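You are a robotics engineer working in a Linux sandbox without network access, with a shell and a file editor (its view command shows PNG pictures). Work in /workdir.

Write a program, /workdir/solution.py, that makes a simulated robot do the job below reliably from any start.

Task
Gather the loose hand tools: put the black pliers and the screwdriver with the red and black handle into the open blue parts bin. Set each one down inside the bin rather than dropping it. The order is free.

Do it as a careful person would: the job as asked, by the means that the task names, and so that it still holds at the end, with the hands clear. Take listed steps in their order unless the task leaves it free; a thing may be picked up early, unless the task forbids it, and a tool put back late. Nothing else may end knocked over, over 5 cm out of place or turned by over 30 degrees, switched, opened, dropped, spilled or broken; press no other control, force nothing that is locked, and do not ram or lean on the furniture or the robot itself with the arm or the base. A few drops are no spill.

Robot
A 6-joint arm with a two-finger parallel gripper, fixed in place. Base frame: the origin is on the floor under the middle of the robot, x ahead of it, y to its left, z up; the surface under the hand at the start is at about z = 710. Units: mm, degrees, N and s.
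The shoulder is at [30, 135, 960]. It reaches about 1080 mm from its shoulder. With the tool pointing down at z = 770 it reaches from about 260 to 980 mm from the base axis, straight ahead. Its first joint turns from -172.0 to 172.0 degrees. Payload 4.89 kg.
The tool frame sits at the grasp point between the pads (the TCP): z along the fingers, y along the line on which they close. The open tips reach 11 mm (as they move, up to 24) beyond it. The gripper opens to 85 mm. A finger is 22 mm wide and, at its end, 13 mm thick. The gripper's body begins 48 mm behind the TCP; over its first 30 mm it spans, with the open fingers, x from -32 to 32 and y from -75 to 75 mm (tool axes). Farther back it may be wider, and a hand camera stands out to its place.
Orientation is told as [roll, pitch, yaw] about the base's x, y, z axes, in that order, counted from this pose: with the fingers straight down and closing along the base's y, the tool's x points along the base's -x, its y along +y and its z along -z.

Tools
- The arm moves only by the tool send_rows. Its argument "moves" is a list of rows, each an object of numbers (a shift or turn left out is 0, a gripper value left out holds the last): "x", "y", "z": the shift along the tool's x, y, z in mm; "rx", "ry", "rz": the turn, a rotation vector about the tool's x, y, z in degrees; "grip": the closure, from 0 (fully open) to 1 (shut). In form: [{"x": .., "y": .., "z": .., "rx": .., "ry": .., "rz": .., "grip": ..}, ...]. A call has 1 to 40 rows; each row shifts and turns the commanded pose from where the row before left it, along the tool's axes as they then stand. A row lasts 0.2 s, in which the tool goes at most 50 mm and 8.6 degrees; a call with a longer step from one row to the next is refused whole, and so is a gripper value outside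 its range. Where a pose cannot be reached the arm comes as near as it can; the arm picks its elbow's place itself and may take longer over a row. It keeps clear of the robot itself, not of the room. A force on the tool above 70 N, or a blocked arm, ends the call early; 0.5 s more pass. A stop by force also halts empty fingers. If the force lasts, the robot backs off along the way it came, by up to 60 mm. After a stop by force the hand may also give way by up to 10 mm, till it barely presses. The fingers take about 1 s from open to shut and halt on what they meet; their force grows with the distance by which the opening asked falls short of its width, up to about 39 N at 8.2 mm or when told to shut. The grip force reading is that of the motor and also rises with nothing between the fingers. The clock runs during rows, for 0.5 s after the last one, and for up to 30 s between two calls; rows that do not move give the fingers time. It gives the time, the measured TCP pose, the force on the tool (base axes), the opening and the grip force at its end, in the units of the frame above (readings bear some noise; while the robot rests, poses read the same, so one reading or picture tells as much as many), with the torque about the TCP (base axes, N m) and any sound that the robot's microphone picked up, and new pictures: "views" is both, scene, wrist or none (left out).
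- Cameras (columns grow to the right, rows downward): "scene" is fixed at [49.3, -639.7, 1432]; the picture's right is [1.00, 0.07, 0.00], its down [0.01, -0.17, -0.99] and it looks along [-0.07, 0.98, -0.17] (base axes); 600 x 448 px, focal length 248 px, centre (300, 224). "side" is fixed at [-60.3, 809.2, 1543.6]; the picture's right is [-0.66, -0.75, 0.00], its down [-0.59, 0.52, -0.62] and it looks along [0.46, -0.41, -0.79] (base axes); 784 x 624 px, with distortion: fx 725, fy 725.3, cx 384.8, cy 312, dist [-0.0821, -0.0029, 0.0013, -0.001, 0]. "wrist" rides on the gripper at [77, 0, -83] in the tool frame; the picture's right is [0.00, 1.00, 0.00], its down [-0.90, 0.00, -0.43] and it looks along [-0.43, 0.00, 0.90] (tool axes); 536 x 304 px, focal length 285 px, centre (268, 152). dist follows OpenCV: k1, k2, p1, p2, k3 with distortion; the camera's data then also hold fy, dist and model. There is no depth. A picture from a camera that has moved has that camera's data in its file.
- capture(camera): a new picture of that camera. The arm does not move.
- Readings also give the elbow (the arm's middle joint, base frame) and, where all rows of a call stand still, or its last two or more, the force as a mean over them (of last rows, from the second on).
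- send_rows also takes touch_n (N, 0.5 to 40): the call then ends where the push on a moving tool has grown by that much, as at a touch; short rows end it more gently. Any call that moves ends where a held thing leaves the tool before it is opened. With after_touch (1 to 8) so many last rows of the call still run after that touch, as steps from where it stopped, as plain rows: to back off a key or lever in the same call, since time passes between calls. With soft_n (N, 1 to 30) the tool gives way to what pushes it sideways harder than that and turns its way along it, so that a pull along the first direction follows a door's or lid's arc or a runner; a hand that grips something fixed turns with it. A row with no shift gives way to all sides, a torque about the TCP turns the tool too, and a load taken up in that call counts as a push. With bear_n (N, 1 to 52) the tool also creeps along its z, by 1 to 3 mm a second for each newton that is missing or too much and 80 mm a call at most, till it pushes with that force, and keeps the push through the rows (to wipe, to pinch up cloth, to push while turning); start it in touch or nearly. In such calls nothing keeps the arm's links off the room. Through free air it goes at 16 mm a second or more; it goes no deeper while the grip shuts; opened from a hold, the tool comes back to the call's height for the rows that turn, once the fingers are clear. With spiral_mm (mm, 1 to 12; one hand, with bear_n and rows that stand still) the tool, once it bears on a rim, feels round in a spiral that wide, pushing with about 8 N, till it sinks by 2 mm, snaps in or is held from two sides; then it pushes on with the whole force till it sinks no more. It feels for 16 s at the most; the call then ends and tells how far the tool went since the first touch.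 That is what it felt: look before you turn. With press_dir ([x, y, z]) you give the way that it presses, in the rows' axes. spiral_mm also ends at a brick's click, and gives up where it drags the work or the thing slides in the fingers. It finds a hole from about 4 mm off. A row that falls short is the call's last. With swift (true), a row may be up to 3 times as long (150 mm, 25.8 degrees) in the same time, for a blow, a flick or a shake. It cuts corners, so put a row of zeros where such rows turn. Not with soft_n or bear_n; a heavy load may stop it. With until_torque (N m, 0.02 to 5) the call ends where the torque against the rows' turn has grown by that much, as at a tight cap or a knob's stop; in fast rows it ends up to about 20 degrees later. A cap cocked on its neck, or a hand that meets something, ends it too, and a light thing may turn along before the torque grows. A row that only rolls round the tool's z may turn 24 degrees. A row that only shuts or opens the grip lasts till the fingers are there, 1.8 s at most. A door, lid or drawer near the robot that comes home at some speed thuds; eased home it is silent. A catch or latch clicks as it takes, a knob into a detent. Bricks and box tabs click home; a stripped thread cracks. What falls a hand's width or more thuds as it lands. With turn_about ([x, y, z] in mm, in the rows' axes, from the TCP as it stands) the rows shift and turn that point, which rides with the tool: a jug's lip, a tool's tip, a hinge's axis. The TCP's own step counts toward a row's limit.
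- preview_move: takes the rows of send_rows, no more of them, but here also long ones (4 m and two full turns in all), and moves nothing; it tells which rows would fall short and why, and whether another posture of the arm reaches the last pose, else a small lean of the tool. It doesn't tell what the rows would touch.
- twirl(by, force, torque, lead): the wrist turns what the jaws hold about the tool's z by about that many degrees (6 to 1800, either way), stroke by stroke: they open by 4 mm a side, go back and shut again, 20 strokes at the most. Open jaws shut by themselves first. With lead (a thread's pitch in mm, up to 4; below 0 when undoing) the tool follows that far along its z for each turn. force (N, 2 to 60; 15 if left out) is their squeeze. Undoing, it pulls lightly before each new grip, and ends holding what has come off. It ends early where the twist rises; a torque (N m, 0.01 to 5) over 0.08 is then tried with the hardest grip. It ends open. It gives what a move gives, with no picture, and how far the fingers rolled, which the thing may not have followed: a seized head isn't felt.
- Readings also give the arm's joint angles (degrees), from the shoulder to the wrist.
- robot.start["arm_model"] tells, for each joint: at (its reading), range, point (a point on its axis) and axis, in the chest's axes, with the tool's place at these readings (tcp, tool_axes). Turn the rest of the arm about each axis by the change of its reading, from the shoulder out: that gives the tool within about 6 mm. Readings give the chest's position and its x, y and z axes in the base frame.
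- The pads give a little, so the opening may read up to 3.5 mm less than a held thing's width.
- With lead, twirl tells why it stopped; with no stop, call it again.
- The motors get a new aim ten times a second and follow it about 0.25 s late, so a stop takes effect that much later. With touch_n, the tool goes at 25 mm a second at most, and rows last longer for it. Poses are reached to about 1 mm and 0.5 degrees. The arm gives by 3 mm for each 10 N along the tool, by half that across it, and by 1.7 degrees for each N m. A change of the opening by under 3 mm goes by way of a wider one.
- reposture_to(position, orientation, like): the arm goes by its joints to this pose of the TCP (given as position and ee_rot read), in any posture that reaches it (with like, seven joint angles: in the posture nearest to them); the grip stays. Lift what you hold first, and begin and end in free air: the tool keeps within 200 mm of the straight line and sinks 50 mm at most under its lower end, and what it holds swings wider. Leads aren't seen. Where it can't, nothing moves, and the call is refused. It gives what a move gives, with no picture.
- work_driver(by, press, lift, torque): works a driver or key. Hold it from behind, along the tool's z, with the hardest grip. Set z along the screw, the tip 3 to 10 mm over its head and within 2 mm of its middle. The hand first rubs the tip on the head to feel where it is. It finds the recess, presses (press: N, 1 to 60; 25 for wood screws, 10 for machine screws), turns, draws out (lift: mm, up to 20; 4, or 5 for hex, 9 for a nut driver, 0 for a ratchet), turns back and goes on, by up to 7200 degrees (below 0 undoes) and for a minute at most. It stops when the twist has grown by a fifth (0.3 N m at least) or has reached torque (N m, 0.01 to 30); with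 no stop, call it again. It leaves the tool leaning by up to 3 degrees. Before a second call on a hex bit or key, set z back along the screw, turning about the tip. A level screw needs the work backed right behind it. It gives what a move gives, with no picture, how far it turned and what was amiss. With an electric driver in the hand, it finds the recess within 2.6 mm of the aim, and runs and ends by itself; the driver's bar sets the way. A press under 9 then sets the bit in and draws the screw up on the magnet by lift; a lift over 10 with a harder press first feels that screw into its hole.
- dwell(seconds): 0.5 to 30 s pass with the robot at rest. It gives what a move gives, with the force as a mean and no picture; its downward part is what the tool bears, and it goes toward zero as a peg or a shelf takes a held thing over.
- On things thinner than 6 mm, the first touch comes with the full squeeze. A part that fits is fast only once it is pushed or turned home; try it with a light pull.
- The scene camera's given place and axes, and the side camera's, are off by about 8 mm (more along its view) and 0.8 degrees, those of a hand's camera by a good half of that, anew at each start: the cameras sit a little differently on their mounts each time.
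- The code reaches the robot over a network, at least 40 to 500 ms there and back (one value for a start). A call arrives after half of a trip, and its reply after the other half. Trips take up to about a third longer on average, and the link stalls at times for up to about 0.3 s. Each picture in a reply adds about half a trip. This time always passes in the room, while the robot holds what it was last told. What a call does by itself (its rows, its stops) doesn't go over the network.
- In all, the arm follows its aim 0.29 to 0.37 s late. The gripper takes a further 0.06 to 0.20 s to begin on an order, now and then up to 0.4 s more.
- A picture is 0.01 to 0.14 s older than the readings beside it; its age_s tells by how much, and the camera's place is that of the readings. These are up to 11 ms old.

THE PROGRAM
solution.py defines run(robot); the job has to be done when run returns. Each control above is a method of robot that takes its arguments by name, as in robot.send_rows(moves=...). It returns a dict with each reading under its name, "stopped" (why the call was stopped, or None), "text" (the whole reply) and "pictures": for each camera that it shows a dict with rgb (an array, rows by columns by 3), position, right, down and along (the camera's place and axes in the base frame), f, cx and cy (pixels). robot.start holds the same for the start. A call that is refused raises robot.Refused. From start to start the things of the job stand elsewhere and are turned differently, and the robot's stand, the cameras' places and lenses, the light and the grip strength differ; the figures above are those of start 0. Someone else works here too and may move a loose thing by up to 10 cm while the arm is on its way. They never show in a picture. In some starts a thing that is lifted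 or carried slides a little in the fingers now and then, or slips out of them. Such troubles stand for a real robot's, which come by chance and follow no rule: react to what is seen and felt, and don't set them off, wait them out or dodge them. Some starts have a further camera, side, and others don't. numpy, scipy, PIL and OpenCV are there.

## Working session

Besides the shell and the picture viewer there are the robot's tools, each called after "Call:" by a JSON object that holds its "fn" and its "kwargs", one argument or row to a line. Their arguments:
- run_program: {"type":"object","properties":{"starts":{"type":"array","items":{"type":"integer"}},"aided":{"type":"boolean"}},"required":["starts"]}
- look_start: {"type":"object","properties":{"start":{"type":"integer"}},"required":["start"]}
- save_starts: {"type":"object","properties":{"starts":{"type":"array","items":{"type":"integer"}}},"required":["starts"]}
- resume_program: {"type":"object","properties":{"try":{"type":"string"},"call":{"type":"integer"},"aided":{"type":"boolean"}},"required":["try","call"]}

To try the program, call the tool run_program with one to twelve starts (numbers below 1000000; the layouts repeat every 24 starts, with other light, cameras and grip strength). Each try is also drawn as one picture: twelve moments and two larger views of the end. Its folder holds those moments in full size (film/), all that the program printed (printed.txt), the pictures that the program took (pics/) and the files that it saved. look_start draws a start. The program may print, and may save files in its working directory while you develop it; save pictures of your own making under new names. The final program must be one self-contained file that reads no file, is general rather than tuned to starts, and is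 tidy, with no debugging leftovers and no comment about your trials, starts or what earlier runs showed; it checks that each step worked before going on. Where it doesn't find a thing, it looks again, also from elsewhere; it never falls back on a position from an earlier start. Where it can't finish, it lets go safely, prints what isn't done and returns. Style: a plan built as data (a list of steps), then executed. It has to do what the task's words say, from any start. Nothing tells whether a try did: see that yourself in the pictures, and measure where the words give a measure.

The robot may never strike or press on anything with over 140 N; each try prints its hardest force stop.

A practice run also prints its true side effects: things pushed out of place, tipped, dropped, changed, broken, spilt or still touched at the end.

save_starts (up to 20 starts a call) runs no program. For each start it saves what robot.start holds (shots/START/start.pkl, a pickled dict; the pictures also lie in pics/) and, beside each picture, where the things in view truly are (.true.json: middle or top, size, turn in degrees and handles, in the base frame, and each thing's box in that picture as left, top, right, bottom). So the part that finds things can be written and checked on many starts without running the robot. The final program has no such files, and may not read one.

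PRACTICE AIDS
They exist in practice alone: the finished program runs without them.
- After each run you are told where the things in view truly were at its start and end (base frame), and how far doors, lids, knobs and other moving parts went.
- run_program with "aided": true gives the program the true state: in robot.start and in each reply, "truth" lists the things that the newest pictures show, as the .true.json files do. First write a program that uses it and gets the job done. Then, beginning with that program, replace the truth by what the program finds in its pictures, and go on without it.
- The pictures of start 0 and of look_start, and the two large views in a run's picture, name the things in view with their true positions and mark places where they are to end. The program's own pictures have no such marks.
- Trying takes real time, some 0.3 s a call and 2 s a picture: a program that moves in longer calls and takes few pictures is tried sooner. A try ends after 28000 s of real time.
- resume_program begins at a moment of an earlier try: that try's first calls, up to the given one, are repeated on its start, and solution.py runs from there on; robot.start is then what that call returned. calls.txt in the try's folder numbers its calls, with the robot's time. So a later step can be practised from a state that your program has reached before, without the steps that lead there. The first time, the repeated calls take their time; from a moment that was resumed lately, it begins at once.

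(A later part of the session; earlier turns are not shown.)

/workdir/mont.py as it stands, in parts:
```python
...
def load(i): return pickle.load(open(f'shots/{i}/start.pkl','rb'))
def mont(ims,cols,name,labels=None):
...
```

```bash
cd /workdir; ls -R runs/003_start0 | head -80; cat runs/003_start0/calls.txt | cut -c1-200; head -c 2500 runs/003_start0/printed.txt; cat > show.py <<'E'
import pickle,sys
from mont import mont
L=pickle.load(open(sys.argv[1]+'/log.pkl','rb'))
ims=[];lab=[]
for k,(t,r) in enumerate(L):
    p=r.get('pictures',{}).get('wrist')
    if p is not None: ims.append(p['rgb']);lab.append(f'{k} {t}')
mont(ims,4,'v/m.png',lab)
E
python3 show.py runs/003_start0
```

```text
runs/003_start0:
calls.txt
film
film.png
log.pkl
pics
printed.txt
solution.py

runs/003_start0/film:
00_0s.png
01_1s.png
02_9s.png
03_9s.png
04_15s.png
05_21s.png
06_28s.png
07_32s.png
08_38s.png
09_38s.png
10_39s.png
11_40s.png

runs/003_start0/pics:
000_scene.json
000_scene.png
000_side.json
000_side.png
000_wrist.json
000_wrist.png
001_scene.json
001_scene.png
001_wrist.json
001_wrist.png
002_wrist.json
002_wrist.png
003_wrist.json
003_wrist.png
004_wrist.json
004_wrist.png
006_wrist.json
006_wrist.png
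007_wrist.json
007_wrist.png
009_wrist.json
009_wrist.png
010_wrist.json
010_wrist.png
012_wrist.json
012_wrist.png
013_wrist.json
013_wrist.png
015_wrist.json
015_wrist.png
016_scene.json
016_scene.png
016_wrist.json
016_wrist.png
017_wrist.json
017_wrist.png
018_wrist.json
018_wrist.png
020_scene.json
020_scene.png
020_wrist.json
020_wrist.png
1 1.4 s send_rows
2 4.4 s send_rows
3 6.1 s send_rows
4 8.6 s send_rows
5 11.7 s send_rows
6 14.6 s send_rows
7 18.1 s send_rows
8 21.2 s send_rows
9 24.3 s send_rows
10 27.8 s send_rows
11 29.9 s send_rows
12 31.6 s send_rows
13 34.2 s send_rows
14 37.5 s send_rows
15 39.4 s send_rows
[{'name': 'black pliers', 'centre': [677.0, 605.0, 717.0], 'size': [172.0, 38.0, 14.0], 'yaw': -120.0, 'tilt': 0, 'foot_top_z': [710.0, 724.0]}, {'name': 'parts bin', 'top': [311.0, 645.0, 714.0], 'size': [136.0, 221.0], 'yaw': -41.0}, {'name': 'cross screwdriver', 'centre': [419.0, 257.0, 725.0], 'size': [204.0, 34.0, 31.0], 'yaw': -120.0, 'tilt': 0, 'foot_top_z': [710.0, 741.0], 'handles': [[447.0, 306.0, 725.0]]}, {'name': 'space bar', 'centre': [749.0, 376.0, 731.0], 'handles': [[749.0, 376.0, 732.0]], 'moves': 'slides', 'axis': [0.0, 0.0, -1.0], 'now': -0.0, 'shut_open': [0.0, 2.0]}, {'name': 'black laptop', 'centre': [789.0, 360.0, 720.0], 'size': [360.0, 255.0, 21.0], 'yaw': -60.0, 'tilt': 0, 'foot_top_z': [710.0, 731.0]}]
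up 1.4 [509.0, 235.6, 1099.4] [0.0, -0.1, 0.0] F [0.0, 0.1, -0.8] T [0.01, -0.01, 0.0] gap 85.3 0.0 None [12.4, -0.1, 0.0, 96.5, 96.5, 90.0, 12.4]
clock: 1.4
position: [509.0, 235.6, 1099.4]
ee_rot: [0.0, -0.1, 0.0]
contact_force: [0.0, 0.1, -0.8]
ft_torque: [0.01, -0.01, 0.0]
finger_gap: 85.3
finger_force: 0.0
joint angles: [12.4, -0.1, 0.0, 96.5, 96.5, 90.0, 12.4]
elbow: [60.4, 3.8, 1386.9]
joints allow a turn about the tool's z of: [160.0, -180.0]
chest position: [0.0, 0.0, 960.1]
chest axes: [[1.0, 0.0, 0.0], [0.0, 1.0, 0.0], [0.0, 0.0, 1.0]]
ov 4.4 [397.1, 503.0, 1160.9] [0.2, 0.1, 44.8] F [-0.2, 0.7, 0.8] T [-0.01, -0.03, 0.0] gap 85.3 0.1 None [43.3, 13.6, 0.0, 72.0, 85.4, 89.8, -1.5]
ov2 6.1 [400.9, 498.1, 1160.1] [0.0, 14.8, 45.3] F [-1.0, 0.1, -0.5] T [0.0, -0.01, 0.0] gap 85.3 0.0 None [43.0, 23.4, 0.0, 56.4, 65.0, 90.6, -2.3]
bin 8.6 [292.1, 624.1, 1010.9] [-0.2, 0.2, 44.9] F [0.1, -0.5, 0.3] T [0.01, 0.03, 0.01] gap 85.3 0.0 None [58.1, 24.0, 0.0, 80.0, 103.8, 90.2, 13.2]
bin 11.7 [282.3, 654.1, 1009.3] [-0.1, 0.0, -19.8] F [-0.6, 0.9, 0.5] T [-0.04, -0.02, -0.02] gap 85.3 0.1 None [60.0, 27.4, 0.0, 75.3, 102.6, 90.0, 79.9]
bin 14.6 [305.7, 675.0, 1009.0] [-0.1, 0.3, -80.3] F [1.1, -0.2, 0.2] T [0.01, 0.02, -0.02] gap 85.3 0.0 None [59.1, 31.1, 0.0, 69.7, 101.0, 89.7, 139.4]
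bin 18.1 [311.7, 644.7, 940.1] [-0.1, 0.0, -0.1] F [0.4, -0.1, -0.7] T [0.02, 0.0, 0.01] gap 85.3 0.0 None [57.5, 30.4, 0.0, 81.2, 111.6, 90.0, 57.7]
bin 21.2 [310.5, 645.7, 940.3] [0.0, 0.0, 70.3] F [0.3, 0.1, -1.0] T [0.01, 0.0, -0.02] gap 85.3 0.0 None [57.6, 30.4, 0.0, 81.2, 111.7, 90.0, -12.7]
bin 24.3 [311.2, 644.4, 940.3] [-0.1, 0.1, 140.0] F [0.5, 0.1, 0.4] T [0.01, 0.02, 0.02] gap 85.3 0.0 None [57.6, 30.2, 0.0, 81.5, 111.8, 90.2, -82.4]
```

View /workdir/v/m.png

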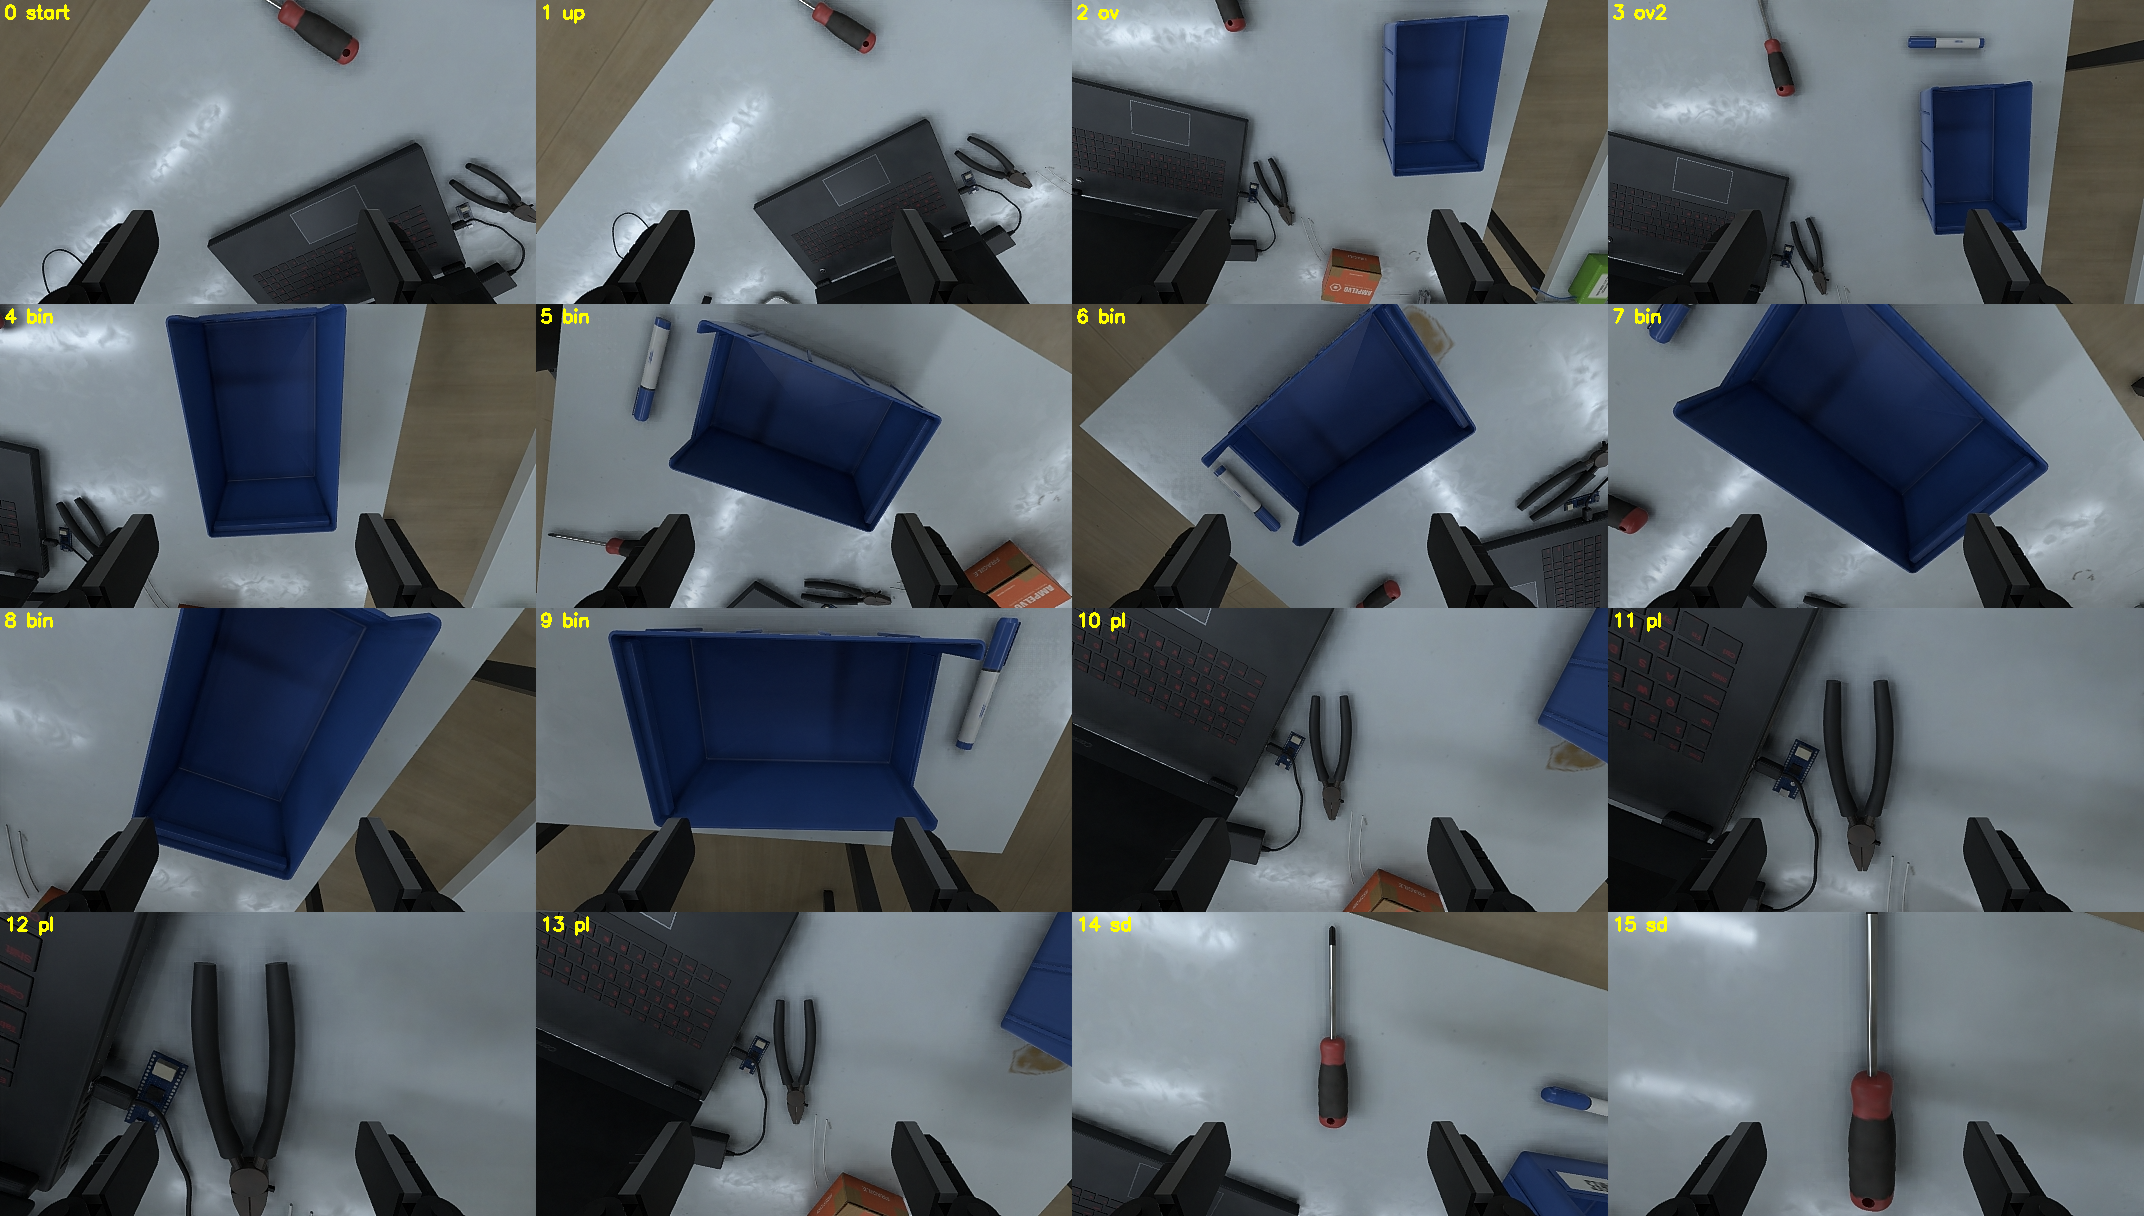

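```bash
cd /workdir; python3 - <<'E'
import pickle,cv2,numpy as np
from mont import mont
L=pickle.load(open('runs/003_start0/log.pkl','rb'))
def g(k):
    a=L[k][1]['pictures']['wrist']['rgb']
    a=(255*(a/255.)**0.6).astype(np.uint8)
    return cv2.resize(a,None,fx=2,fy=2,interpolation=cv2.INTER_CUBIC)
mont([g(k) for k in (4,5,8,9,11,12)],2,'v/m.png')
for k in (4,9,12):
    r=L[k][1];p=r['pictures']['wrist']
    print(r['position'],r['ee_rot'],{a:b for a,b in p.items() if a!='rgb'})
    print([ (t['name'],t.get('centre',t.get('top'))) for t in r['truth']])
E
```

```text
[292.1, 624.1, 1010.9] [-0.2, 0.2, 44.9] {'position': array([ 237.2,  570.4, 1094.1]), 'right': array([-0.7064,  0.7078, -0.0029]), 'down': array([0.6388, 0.6394, 0.428 ]), 'along': array([ 0.3048,  0.3004, -0.9038]), 'f': 284.9, 'cx': 268.0, 'cy': 152.0, 'age_s': 0.036}
[('black pliers', [677.0, 605.0, 717.0]), ('parts bin', [311.0, 645.0, 714.0]), ('cross screwdriver', [419.0, 257.0, 725.0]), ('parts bin', [311.0, 645.0, 772.0]), ('marker pen', [198.0, 481.0, 719.0])]
[311.2, 644.4, 940.3] [-0.1, 0.1, 140.0] {'position': array([ 369.4,  595.5, 1023.6]), 'right': array([-0.6421, -0.7665, -0.0025]), 'down': array([-0.693 ,  0.5792,  0.4292]), 'along': array([-0.3276,  0.2773, -0.9032]), 'f': 284.9, 'cx': 268.0, 'cy': 152.0, 'age_s': 0.033}
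[('black pliers', [677.0, 605.0, 717.0]), ('parts bin', [311.0, 645.0, 714.0]), ('cross screwdriver', [419.0, 257.0, 725.0]), ('parts bin', [311.0, 645.0, 772.0]), ('marker pen', [198.0, 481.0, 719.0]), ('pliers handle', [689.0, 590.0, 717.0])]
[666.8, 588.3, 767.6] [0.3, 0.1, 60.0] {'position': array([628.6, 521.9, 850.7]), 'right': array([-0.8666,  0.499 ,  0.0055]), 'down': array([0.453 , 0.7818, 0.4284]), 'along': array([ 0.2094,  0.3737, -0.9035]), 'f': 284.9, 'cx': 268.0, 'cy': 152.0, 'age_s': 0.046}
[('black pliers', [677.0, 605.0, 717.0]), ('parts bin', [311.0, 645.0, 714.0]), ('cross screwdriver', [419.0, 257.0, 725.0]), ('pliers handle', [689.0, 590.0, 717.0]), ('blue circuit board', [721.0, 563.0, 714.0]), ('laptop charging plug', [734.0, 545.0, 722.0]), ('sleeve offcut', [703.0, 660.0, 711.0]), ('laptop charging cord', [764.0, 636.0, 716.0]), ('cut cable tie', [719.0, 751.0, 711.0]), ('cut cable tie', [735.0, 746.0, 711.0]), ('laptop adapter', [885.0, 624.0, 720.0]), ('space bar', [749.0, 376.0, 731.0]), ('black laptop', [789.0, 360.0, 720.0]), ('orange box lid', [730.0, 881.0, 766.0]), ('orange box', [735.0, 884.0, 736.0]), ('black laptop lid', [924.0, 439.0, 858.0])]
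```

View /workdir/v/m.png

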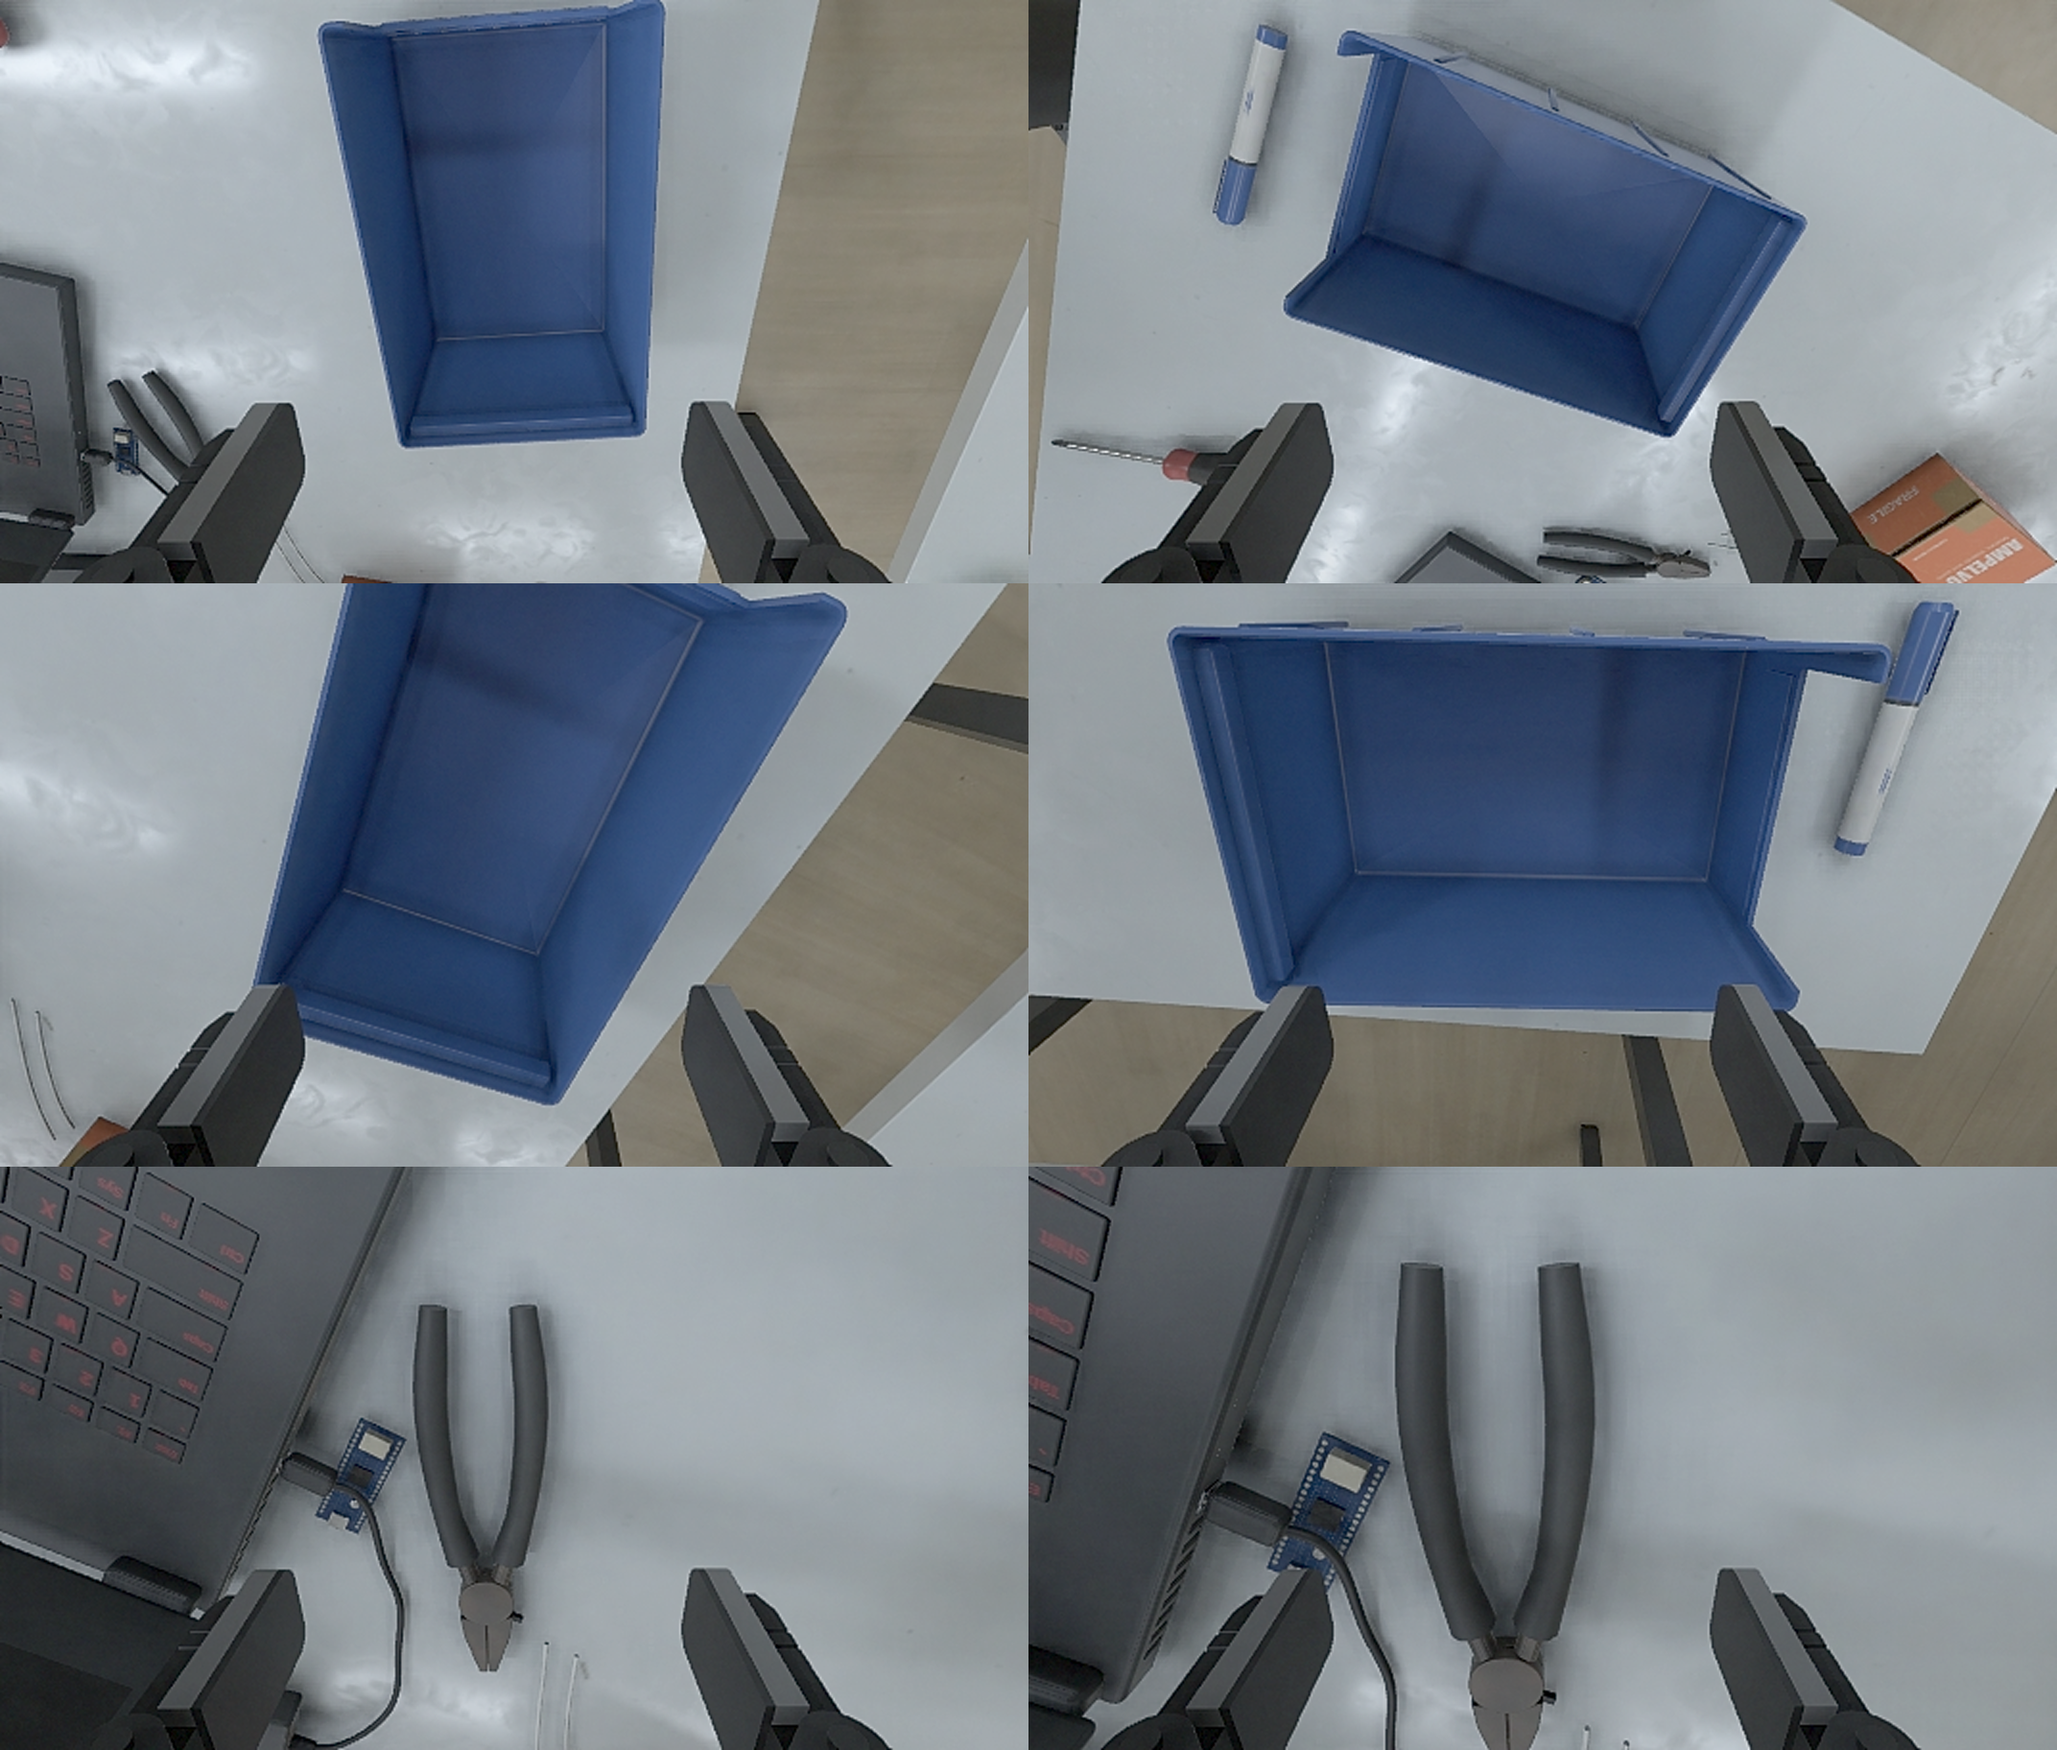

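View /workdir/runs/003_start0/film.png

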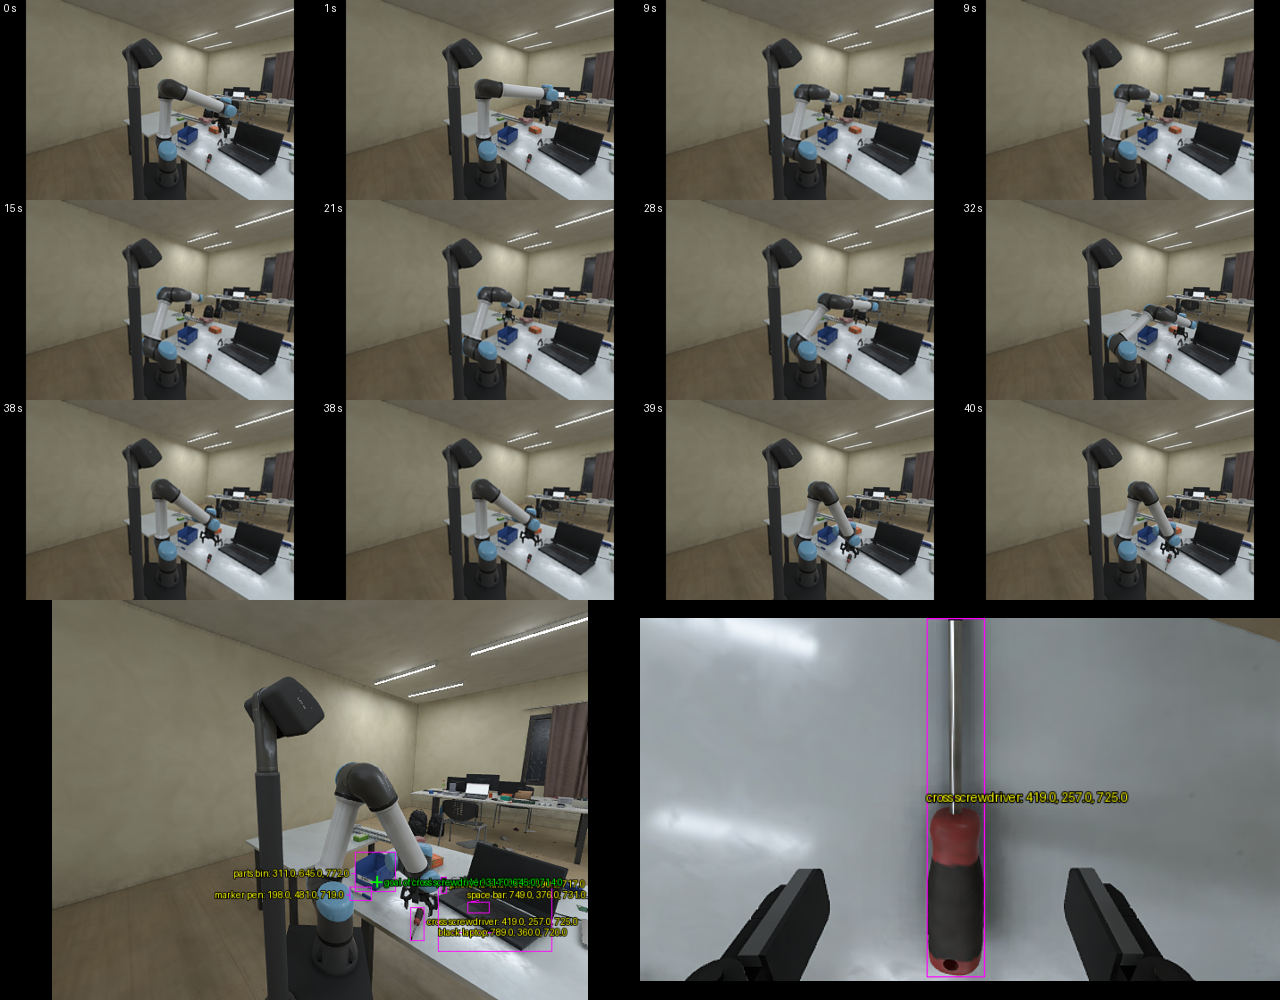

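```bash
cd /workdir; cat > binfit0.py <<'E'
import pickle,cv2,numpy as np
from scipy.optimize import least_squares
from scipy.ndimage import map_coordinates
from scipy.spatial.transform import Rotation as Rot
from mont import mont
L=pickle.load(open('runs/003_start0/log.pkl','rb'))
pics=[L[k][1]['pictures']['wrist'] for k in range(2,10)]
def cam(p,d):
    R=np.column_stack([p['right'],p['down'],p['along']])
    return p['position']+R@d[3:6], R@Rot.from_rotvec(d[:3],degrees=True).as_matrix()
def proj(p,d,X):
    c,R=cam(p,d);q=(X-c)@R
    f=p['f']*(1+(d[6] if len(d)>6 else 0))
    return np.column_stack([p['cx']+f*q[:,0]/q[:,2]-.5,p['cy']+f*q[:,1]/q[:,2]-.5])
def blue(rgb):
    a=rgb.astype(np.float32)+4
    return (a[...,2]-a[...,0])/(a[...,2]+a[...,0])
def world(b,P):
    c,s=np.cos(np.radians(b[2])),np.sin(np.radians(b[2]))
    return np.column_stack([b[0]+c*P[:,0]-s*P[:,1],b[1]+s*P[:,0]+c*P[:,1],b[3]+P[:,2]])
def model(g):
    W,Lb,Lf,H,Hf=g
    E=[((-Lb+10,W,H),(Lf-10,W,H),(0,1,0)),((-Lb+10,-W,H),(Lf-10,-W,H),(0,-1,0)),((-Lb,-W+10,H),(-Lb,W-10,H),(-1,0,0)),((Lf,-W+14,Hf),(Lf,W-14,Hf),(1,0,0))]
    P=[];N=[];T=[]
    for a,b,n in E:
        a=np.array(a,float);b=np.array(b,float)
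        for t in np.linspace(0,1,25): P.append(a+t*(b-a));N.append(n);T.append((b-a)/np.linalg.norm(b-a))
    return np.array(P),np.array(N,float),np.array(T)
x=np.array([0,0,0,0,0,0,0, 311,645,-131,710, 74,117,117,125,65.])
for it,rad in enumerate((12,8,4,3,3)):
    obs=[]
    for p in pics:
        P,N,T=model(x[11:]); b=x[7:11]; d=x[:7]
        uv=proj(p,d,world(b,P)); t=proj(p,d,world(b,P+T))-uv; o=proj(p,d,world(b,P+N))-uv
        n=np.column_stack([t[:,1],-t[:,0]]); n/=np.linalg.norm(n,axis=1)[:,None]; n*=np.sign((n*o).sum(1))[:,None]
        c,_=cam(p,d); Nw=world(b,P+N)-world(b,P); sil=((world(b,P)-c)*Nw).sum(1)>3
        s=np.arange(-rad,rad+.01,.25); Q=uv[:,None]+s[None,:,None]*n[:,None]
        B=blue(p['rgb']); R=p['rgb'][...,0].astype(float)
        pr=map_coordinates(R,[Q[...,1],Q[...,0]],order=1,cval=np.nan); pb=map_coordinates(B,[Q[...,1],Q[...,0]],order=1,cval=np.nan)
        g=cv2.GaussianBlur(np.gradient(pr,axis=1),(9,1),2)
        k=np.nanargmax(np.nan_to_num(g),1); i=np.arange(len(k))
        ok=sil&np.isfinite(pr).all(1)&(pb[i,np.maximum(k-8,0)]>.25)&(pb[i,np.minimum(k+8,len(s)-1)]<.2)&(g[i,k]>3)
        obs.append((ok,Q[i,k],n))
    def res(x):
        P,_,_=model(x[11:]); out=[]
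        for p,(ok,q,n) in zip(pics,obs): out.append(((proj(p,x[:7],world(x[7:11],P))-q)*n).sum(1)[ok])
        return np.concatenate(out+[x[3:6]/50,[x[6]*1000,(x[10]-710)*10,(x[12]-x[13])*10,(x[14]-125)*10]])
    r=least_squares(res,x,loss='soft_l1',f_scale=.5); x=r.x
    print(np.round(x,2),np.sqrt(np.mean(r.fun**2)),np.median(abs(r.fun)),[o[0].sum() for o in obs])
ims=[]
for p,(ok,q,n) in zip(pics,obs):
    a=cv2.resize((255*(p['rgb']/255.)**.6).astype(np.uint8),None,fx=2,fy=2,interpolation=cv2.INTER_CUBIC)
    P,_,_=model(x[11:]); uv=proj(p,x[:7],world(x[7:11],P))
    print(np.round([np.median(((uv-q)*n).sum(1)[j*25:j*25+25][ok[j*25:j*25+25]]) if ok[j*25:j*25+25].any() else np.nan for j in range(4)],2))
    for u,o in zip(uv,ok): cv2.circle(a,tuple(np.round(u*2+.5).astype(int)),1,(255,255,0) if o else (255,0,0),-1)
    ims.append(a)
pickle.dump(x,open('x0.pkl','wb'))
mont(ims[2:],2,'v/m.png')
E
python3 binfit0.py
```

```text
[-8.0000e-02 -4.0000e-02  2.4000e-01  5.4200e+00 -2.3600e+00 -4.8100e+00
 -0.0000e+00  3.1094e+02  6.4595e+02 -1.3148e+02  7.1000e+02  7.5320e+01
  1.1728e+02  1.1728e+02  1.2500e+02  6.9420e+01] 0.8902370955267201 0.13617420230789257 [np.int64(50), np.int64(60), np.int64(75), np.int64(74), np.int64(73), np.int64(77), np.int64(65), np.int64(71)]
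[-7.0000e-02 -1.0000e-02  2.2000e-01  5.2300e+00 -2.3300e+00 -4.3800e+00
 -0.0000e+00  3.1081e+02  6.4573e+02 -1.3145e+02  7.1000e+02  7.5150e+01
  1.1731e+02  1.1731e+02  1.2500e+02  6.8370e+01] 0.46313867691163607 0.18416405590136659 [np.int64(50), np.int64(61), np.int64(88), np.int64(74), np.int64(73), np.int64(78), np.int64(65), np.int64(70)]
[-6.0000e-02  0.0000e+00  2.0000e-01  5.1500e+00 -2.3200e+00 -4.1000e+00
 -0.0000e+00  3.1074e+02  6.4562e+02 -1.3142e+02  7.1000e+02  7.5040e+01
  1.1731e+02  1.1731e+02  1.2500e+02  6.7790e+01] 0.2951006763882291 0.21345492244266537 [np.int64(50), np.int64(61), np.int64(97), np.int64(74), np.int64(74), np.int64(79), np.int64(66), np.int64(70)]
[-7.0000e-02  1.0000e-02  1.8000e-01  5.1600e+00 -2.3600e+00 -4.1200e+00
 -0.0000e+00  3.1073e+02  6.4561e+02 -1.3140e+02  7.1000e+02  7.5060e+01
  1.1733e+02  1.1733e+02  1.2500e+02  6.7730e+01] 0.24268092224440538 0.22392419247410303 [np.int64(50), np.int64(61), np.int64(99), np.int64(74), np.int64(74), np.int64(79), np.int64(66), np.int64(69)]
[-5.0000e-02  0.0000e+00  1.9000e-01  5.1600e+00 -2.2900e+00 -4.1100e+00
 -0.0000e+00  3.1072e+02  6.4560e+02 -1.3141e+02  7.1000e+02  7.5050e+01
  1.1733e+02  1.1733e+02  1.2500e+02  6.7690e+01] 0.24078889495666647 0.23353725209821025 [np.int64(50), np.int64(61), np.int64(99), np.int64(74), np.int64(73), np.int64(79), np.int64(66), np.int64(69)]
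[  nan -0.    0.01   nan]
[  nan  0.01 -0.23 -0.01]
[-0.02  0.    0.01 -0.5 ]
[ 0.01   nan -0.    0.49]
[ 0.     nan -0.01 -0.24]
[-0.02  0.01 -0.01  0.26]
[-0.02  0.24  0.01  0.38]
[  nan -0.25 -0.03 -0.01]
```

```bash
cd /workdir; cat > meas.py <<'E'
import pickle,cv2,numpy as np
from scipy.spatial.transform import Rotation as Rot
from mont import mont
L=pickle.load(open('runs/003_start0/log.pkl','rb')); x=pickle.load(open('x0.pkl','rb'))
def cam(p,d):
    R=np.column_stack([p['right'],p['down'],p['along']])
    return p['position']+R@d[3:6], R@Rot.from_rotvec(d[:3],degrees=True).as_matrix()
def ortho(k,c0,yaw,z,ur,vr,s,grid=10,gam=.6):
    p=L[k][1]['pictures']['wrist']; c,R=cam(p,x)
    u,v=np.meshgrid(np.arange(ur[0],ur[1],1/s),np.arange(vr[0],vr[1],1/s))
    co,si=np.cos(np.radians(yaw)),np.sin(np.radians(yaw))
    X=np.stack([c0[0]+co*u-si*v,c0[1]+si*u+co*v,0*u+z],-1); q=(X-c)@R
    a=cv2.remap(p['rgb'],(p['cx']-.5+p['f']*q[...,0]/q[...,2]).astype('f'),(p['cy']-.5+p['f']*q[...,1]/q[...,2]).astype('f'),cv2.INTER_CUBIC)
    a=(255*(a/255.)**gam).astype(np.uint8)
    for g in range(-200,200,grid):
        for h in range(-200,200,grid):
            if ur[0]<=g<ur[1] and vr[0]<=h<vr[1]: cv2.circle(a,(int((g-ur[0])*s),int((h-vr[0])*s)),2 if g%50==0 and h%50==0 else 1,(255,255,0) if g and h else (255,0,0),-1)
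    print(k,'cam at',np.round([(c[0]-c0[0])*co+(c[1]-c0[1])*si,-(c[0]-c0[0])*si+(c[1]-c0[1])*co,c[2]-z],1))
    return a
if __name__=='__main__':
    b=x[7:11]
    mont([ortho(9,b,b[2],835,(-130,130),(-90,90),4),ortho(9,b,b[2],714,(-130,130),(-90,90),4),ortho(5,b,b[2],835,(-130,130),(-90,90),4),ortho(4,b,b[2],714,(-130,130),(-90,90),4)],2,'v/m.png')
    mont([ortho(11,(677,605),60,717,(-100,110),(-60,45),5),ortho(12,(677,605),60,717,(-100,110),(-60,45),5),ortho(14,(419,257),-120,725,(-110,110),(-30,30),4.8),ortho(15,(419,257),-120,725,(-110,110),(-30,30),4.8)],2,'v/m2.png')
E
python3 meas.py
```

```text
9 cam at [  3.8  81.1 191.3]
9 cam at [  3.8  81.1 312.3]
5 cam at [  37.2 -104.1  260.2]
4 cam at [108.5 -10.8 382.8]
11 cam at [-121.8    7.2  200.1]
12 cam at [-100.     5.5  136.5]
14 cam at [101.3  -8.2 268.9]
15 cam at [ 80.7  -3.3 151.4]
```

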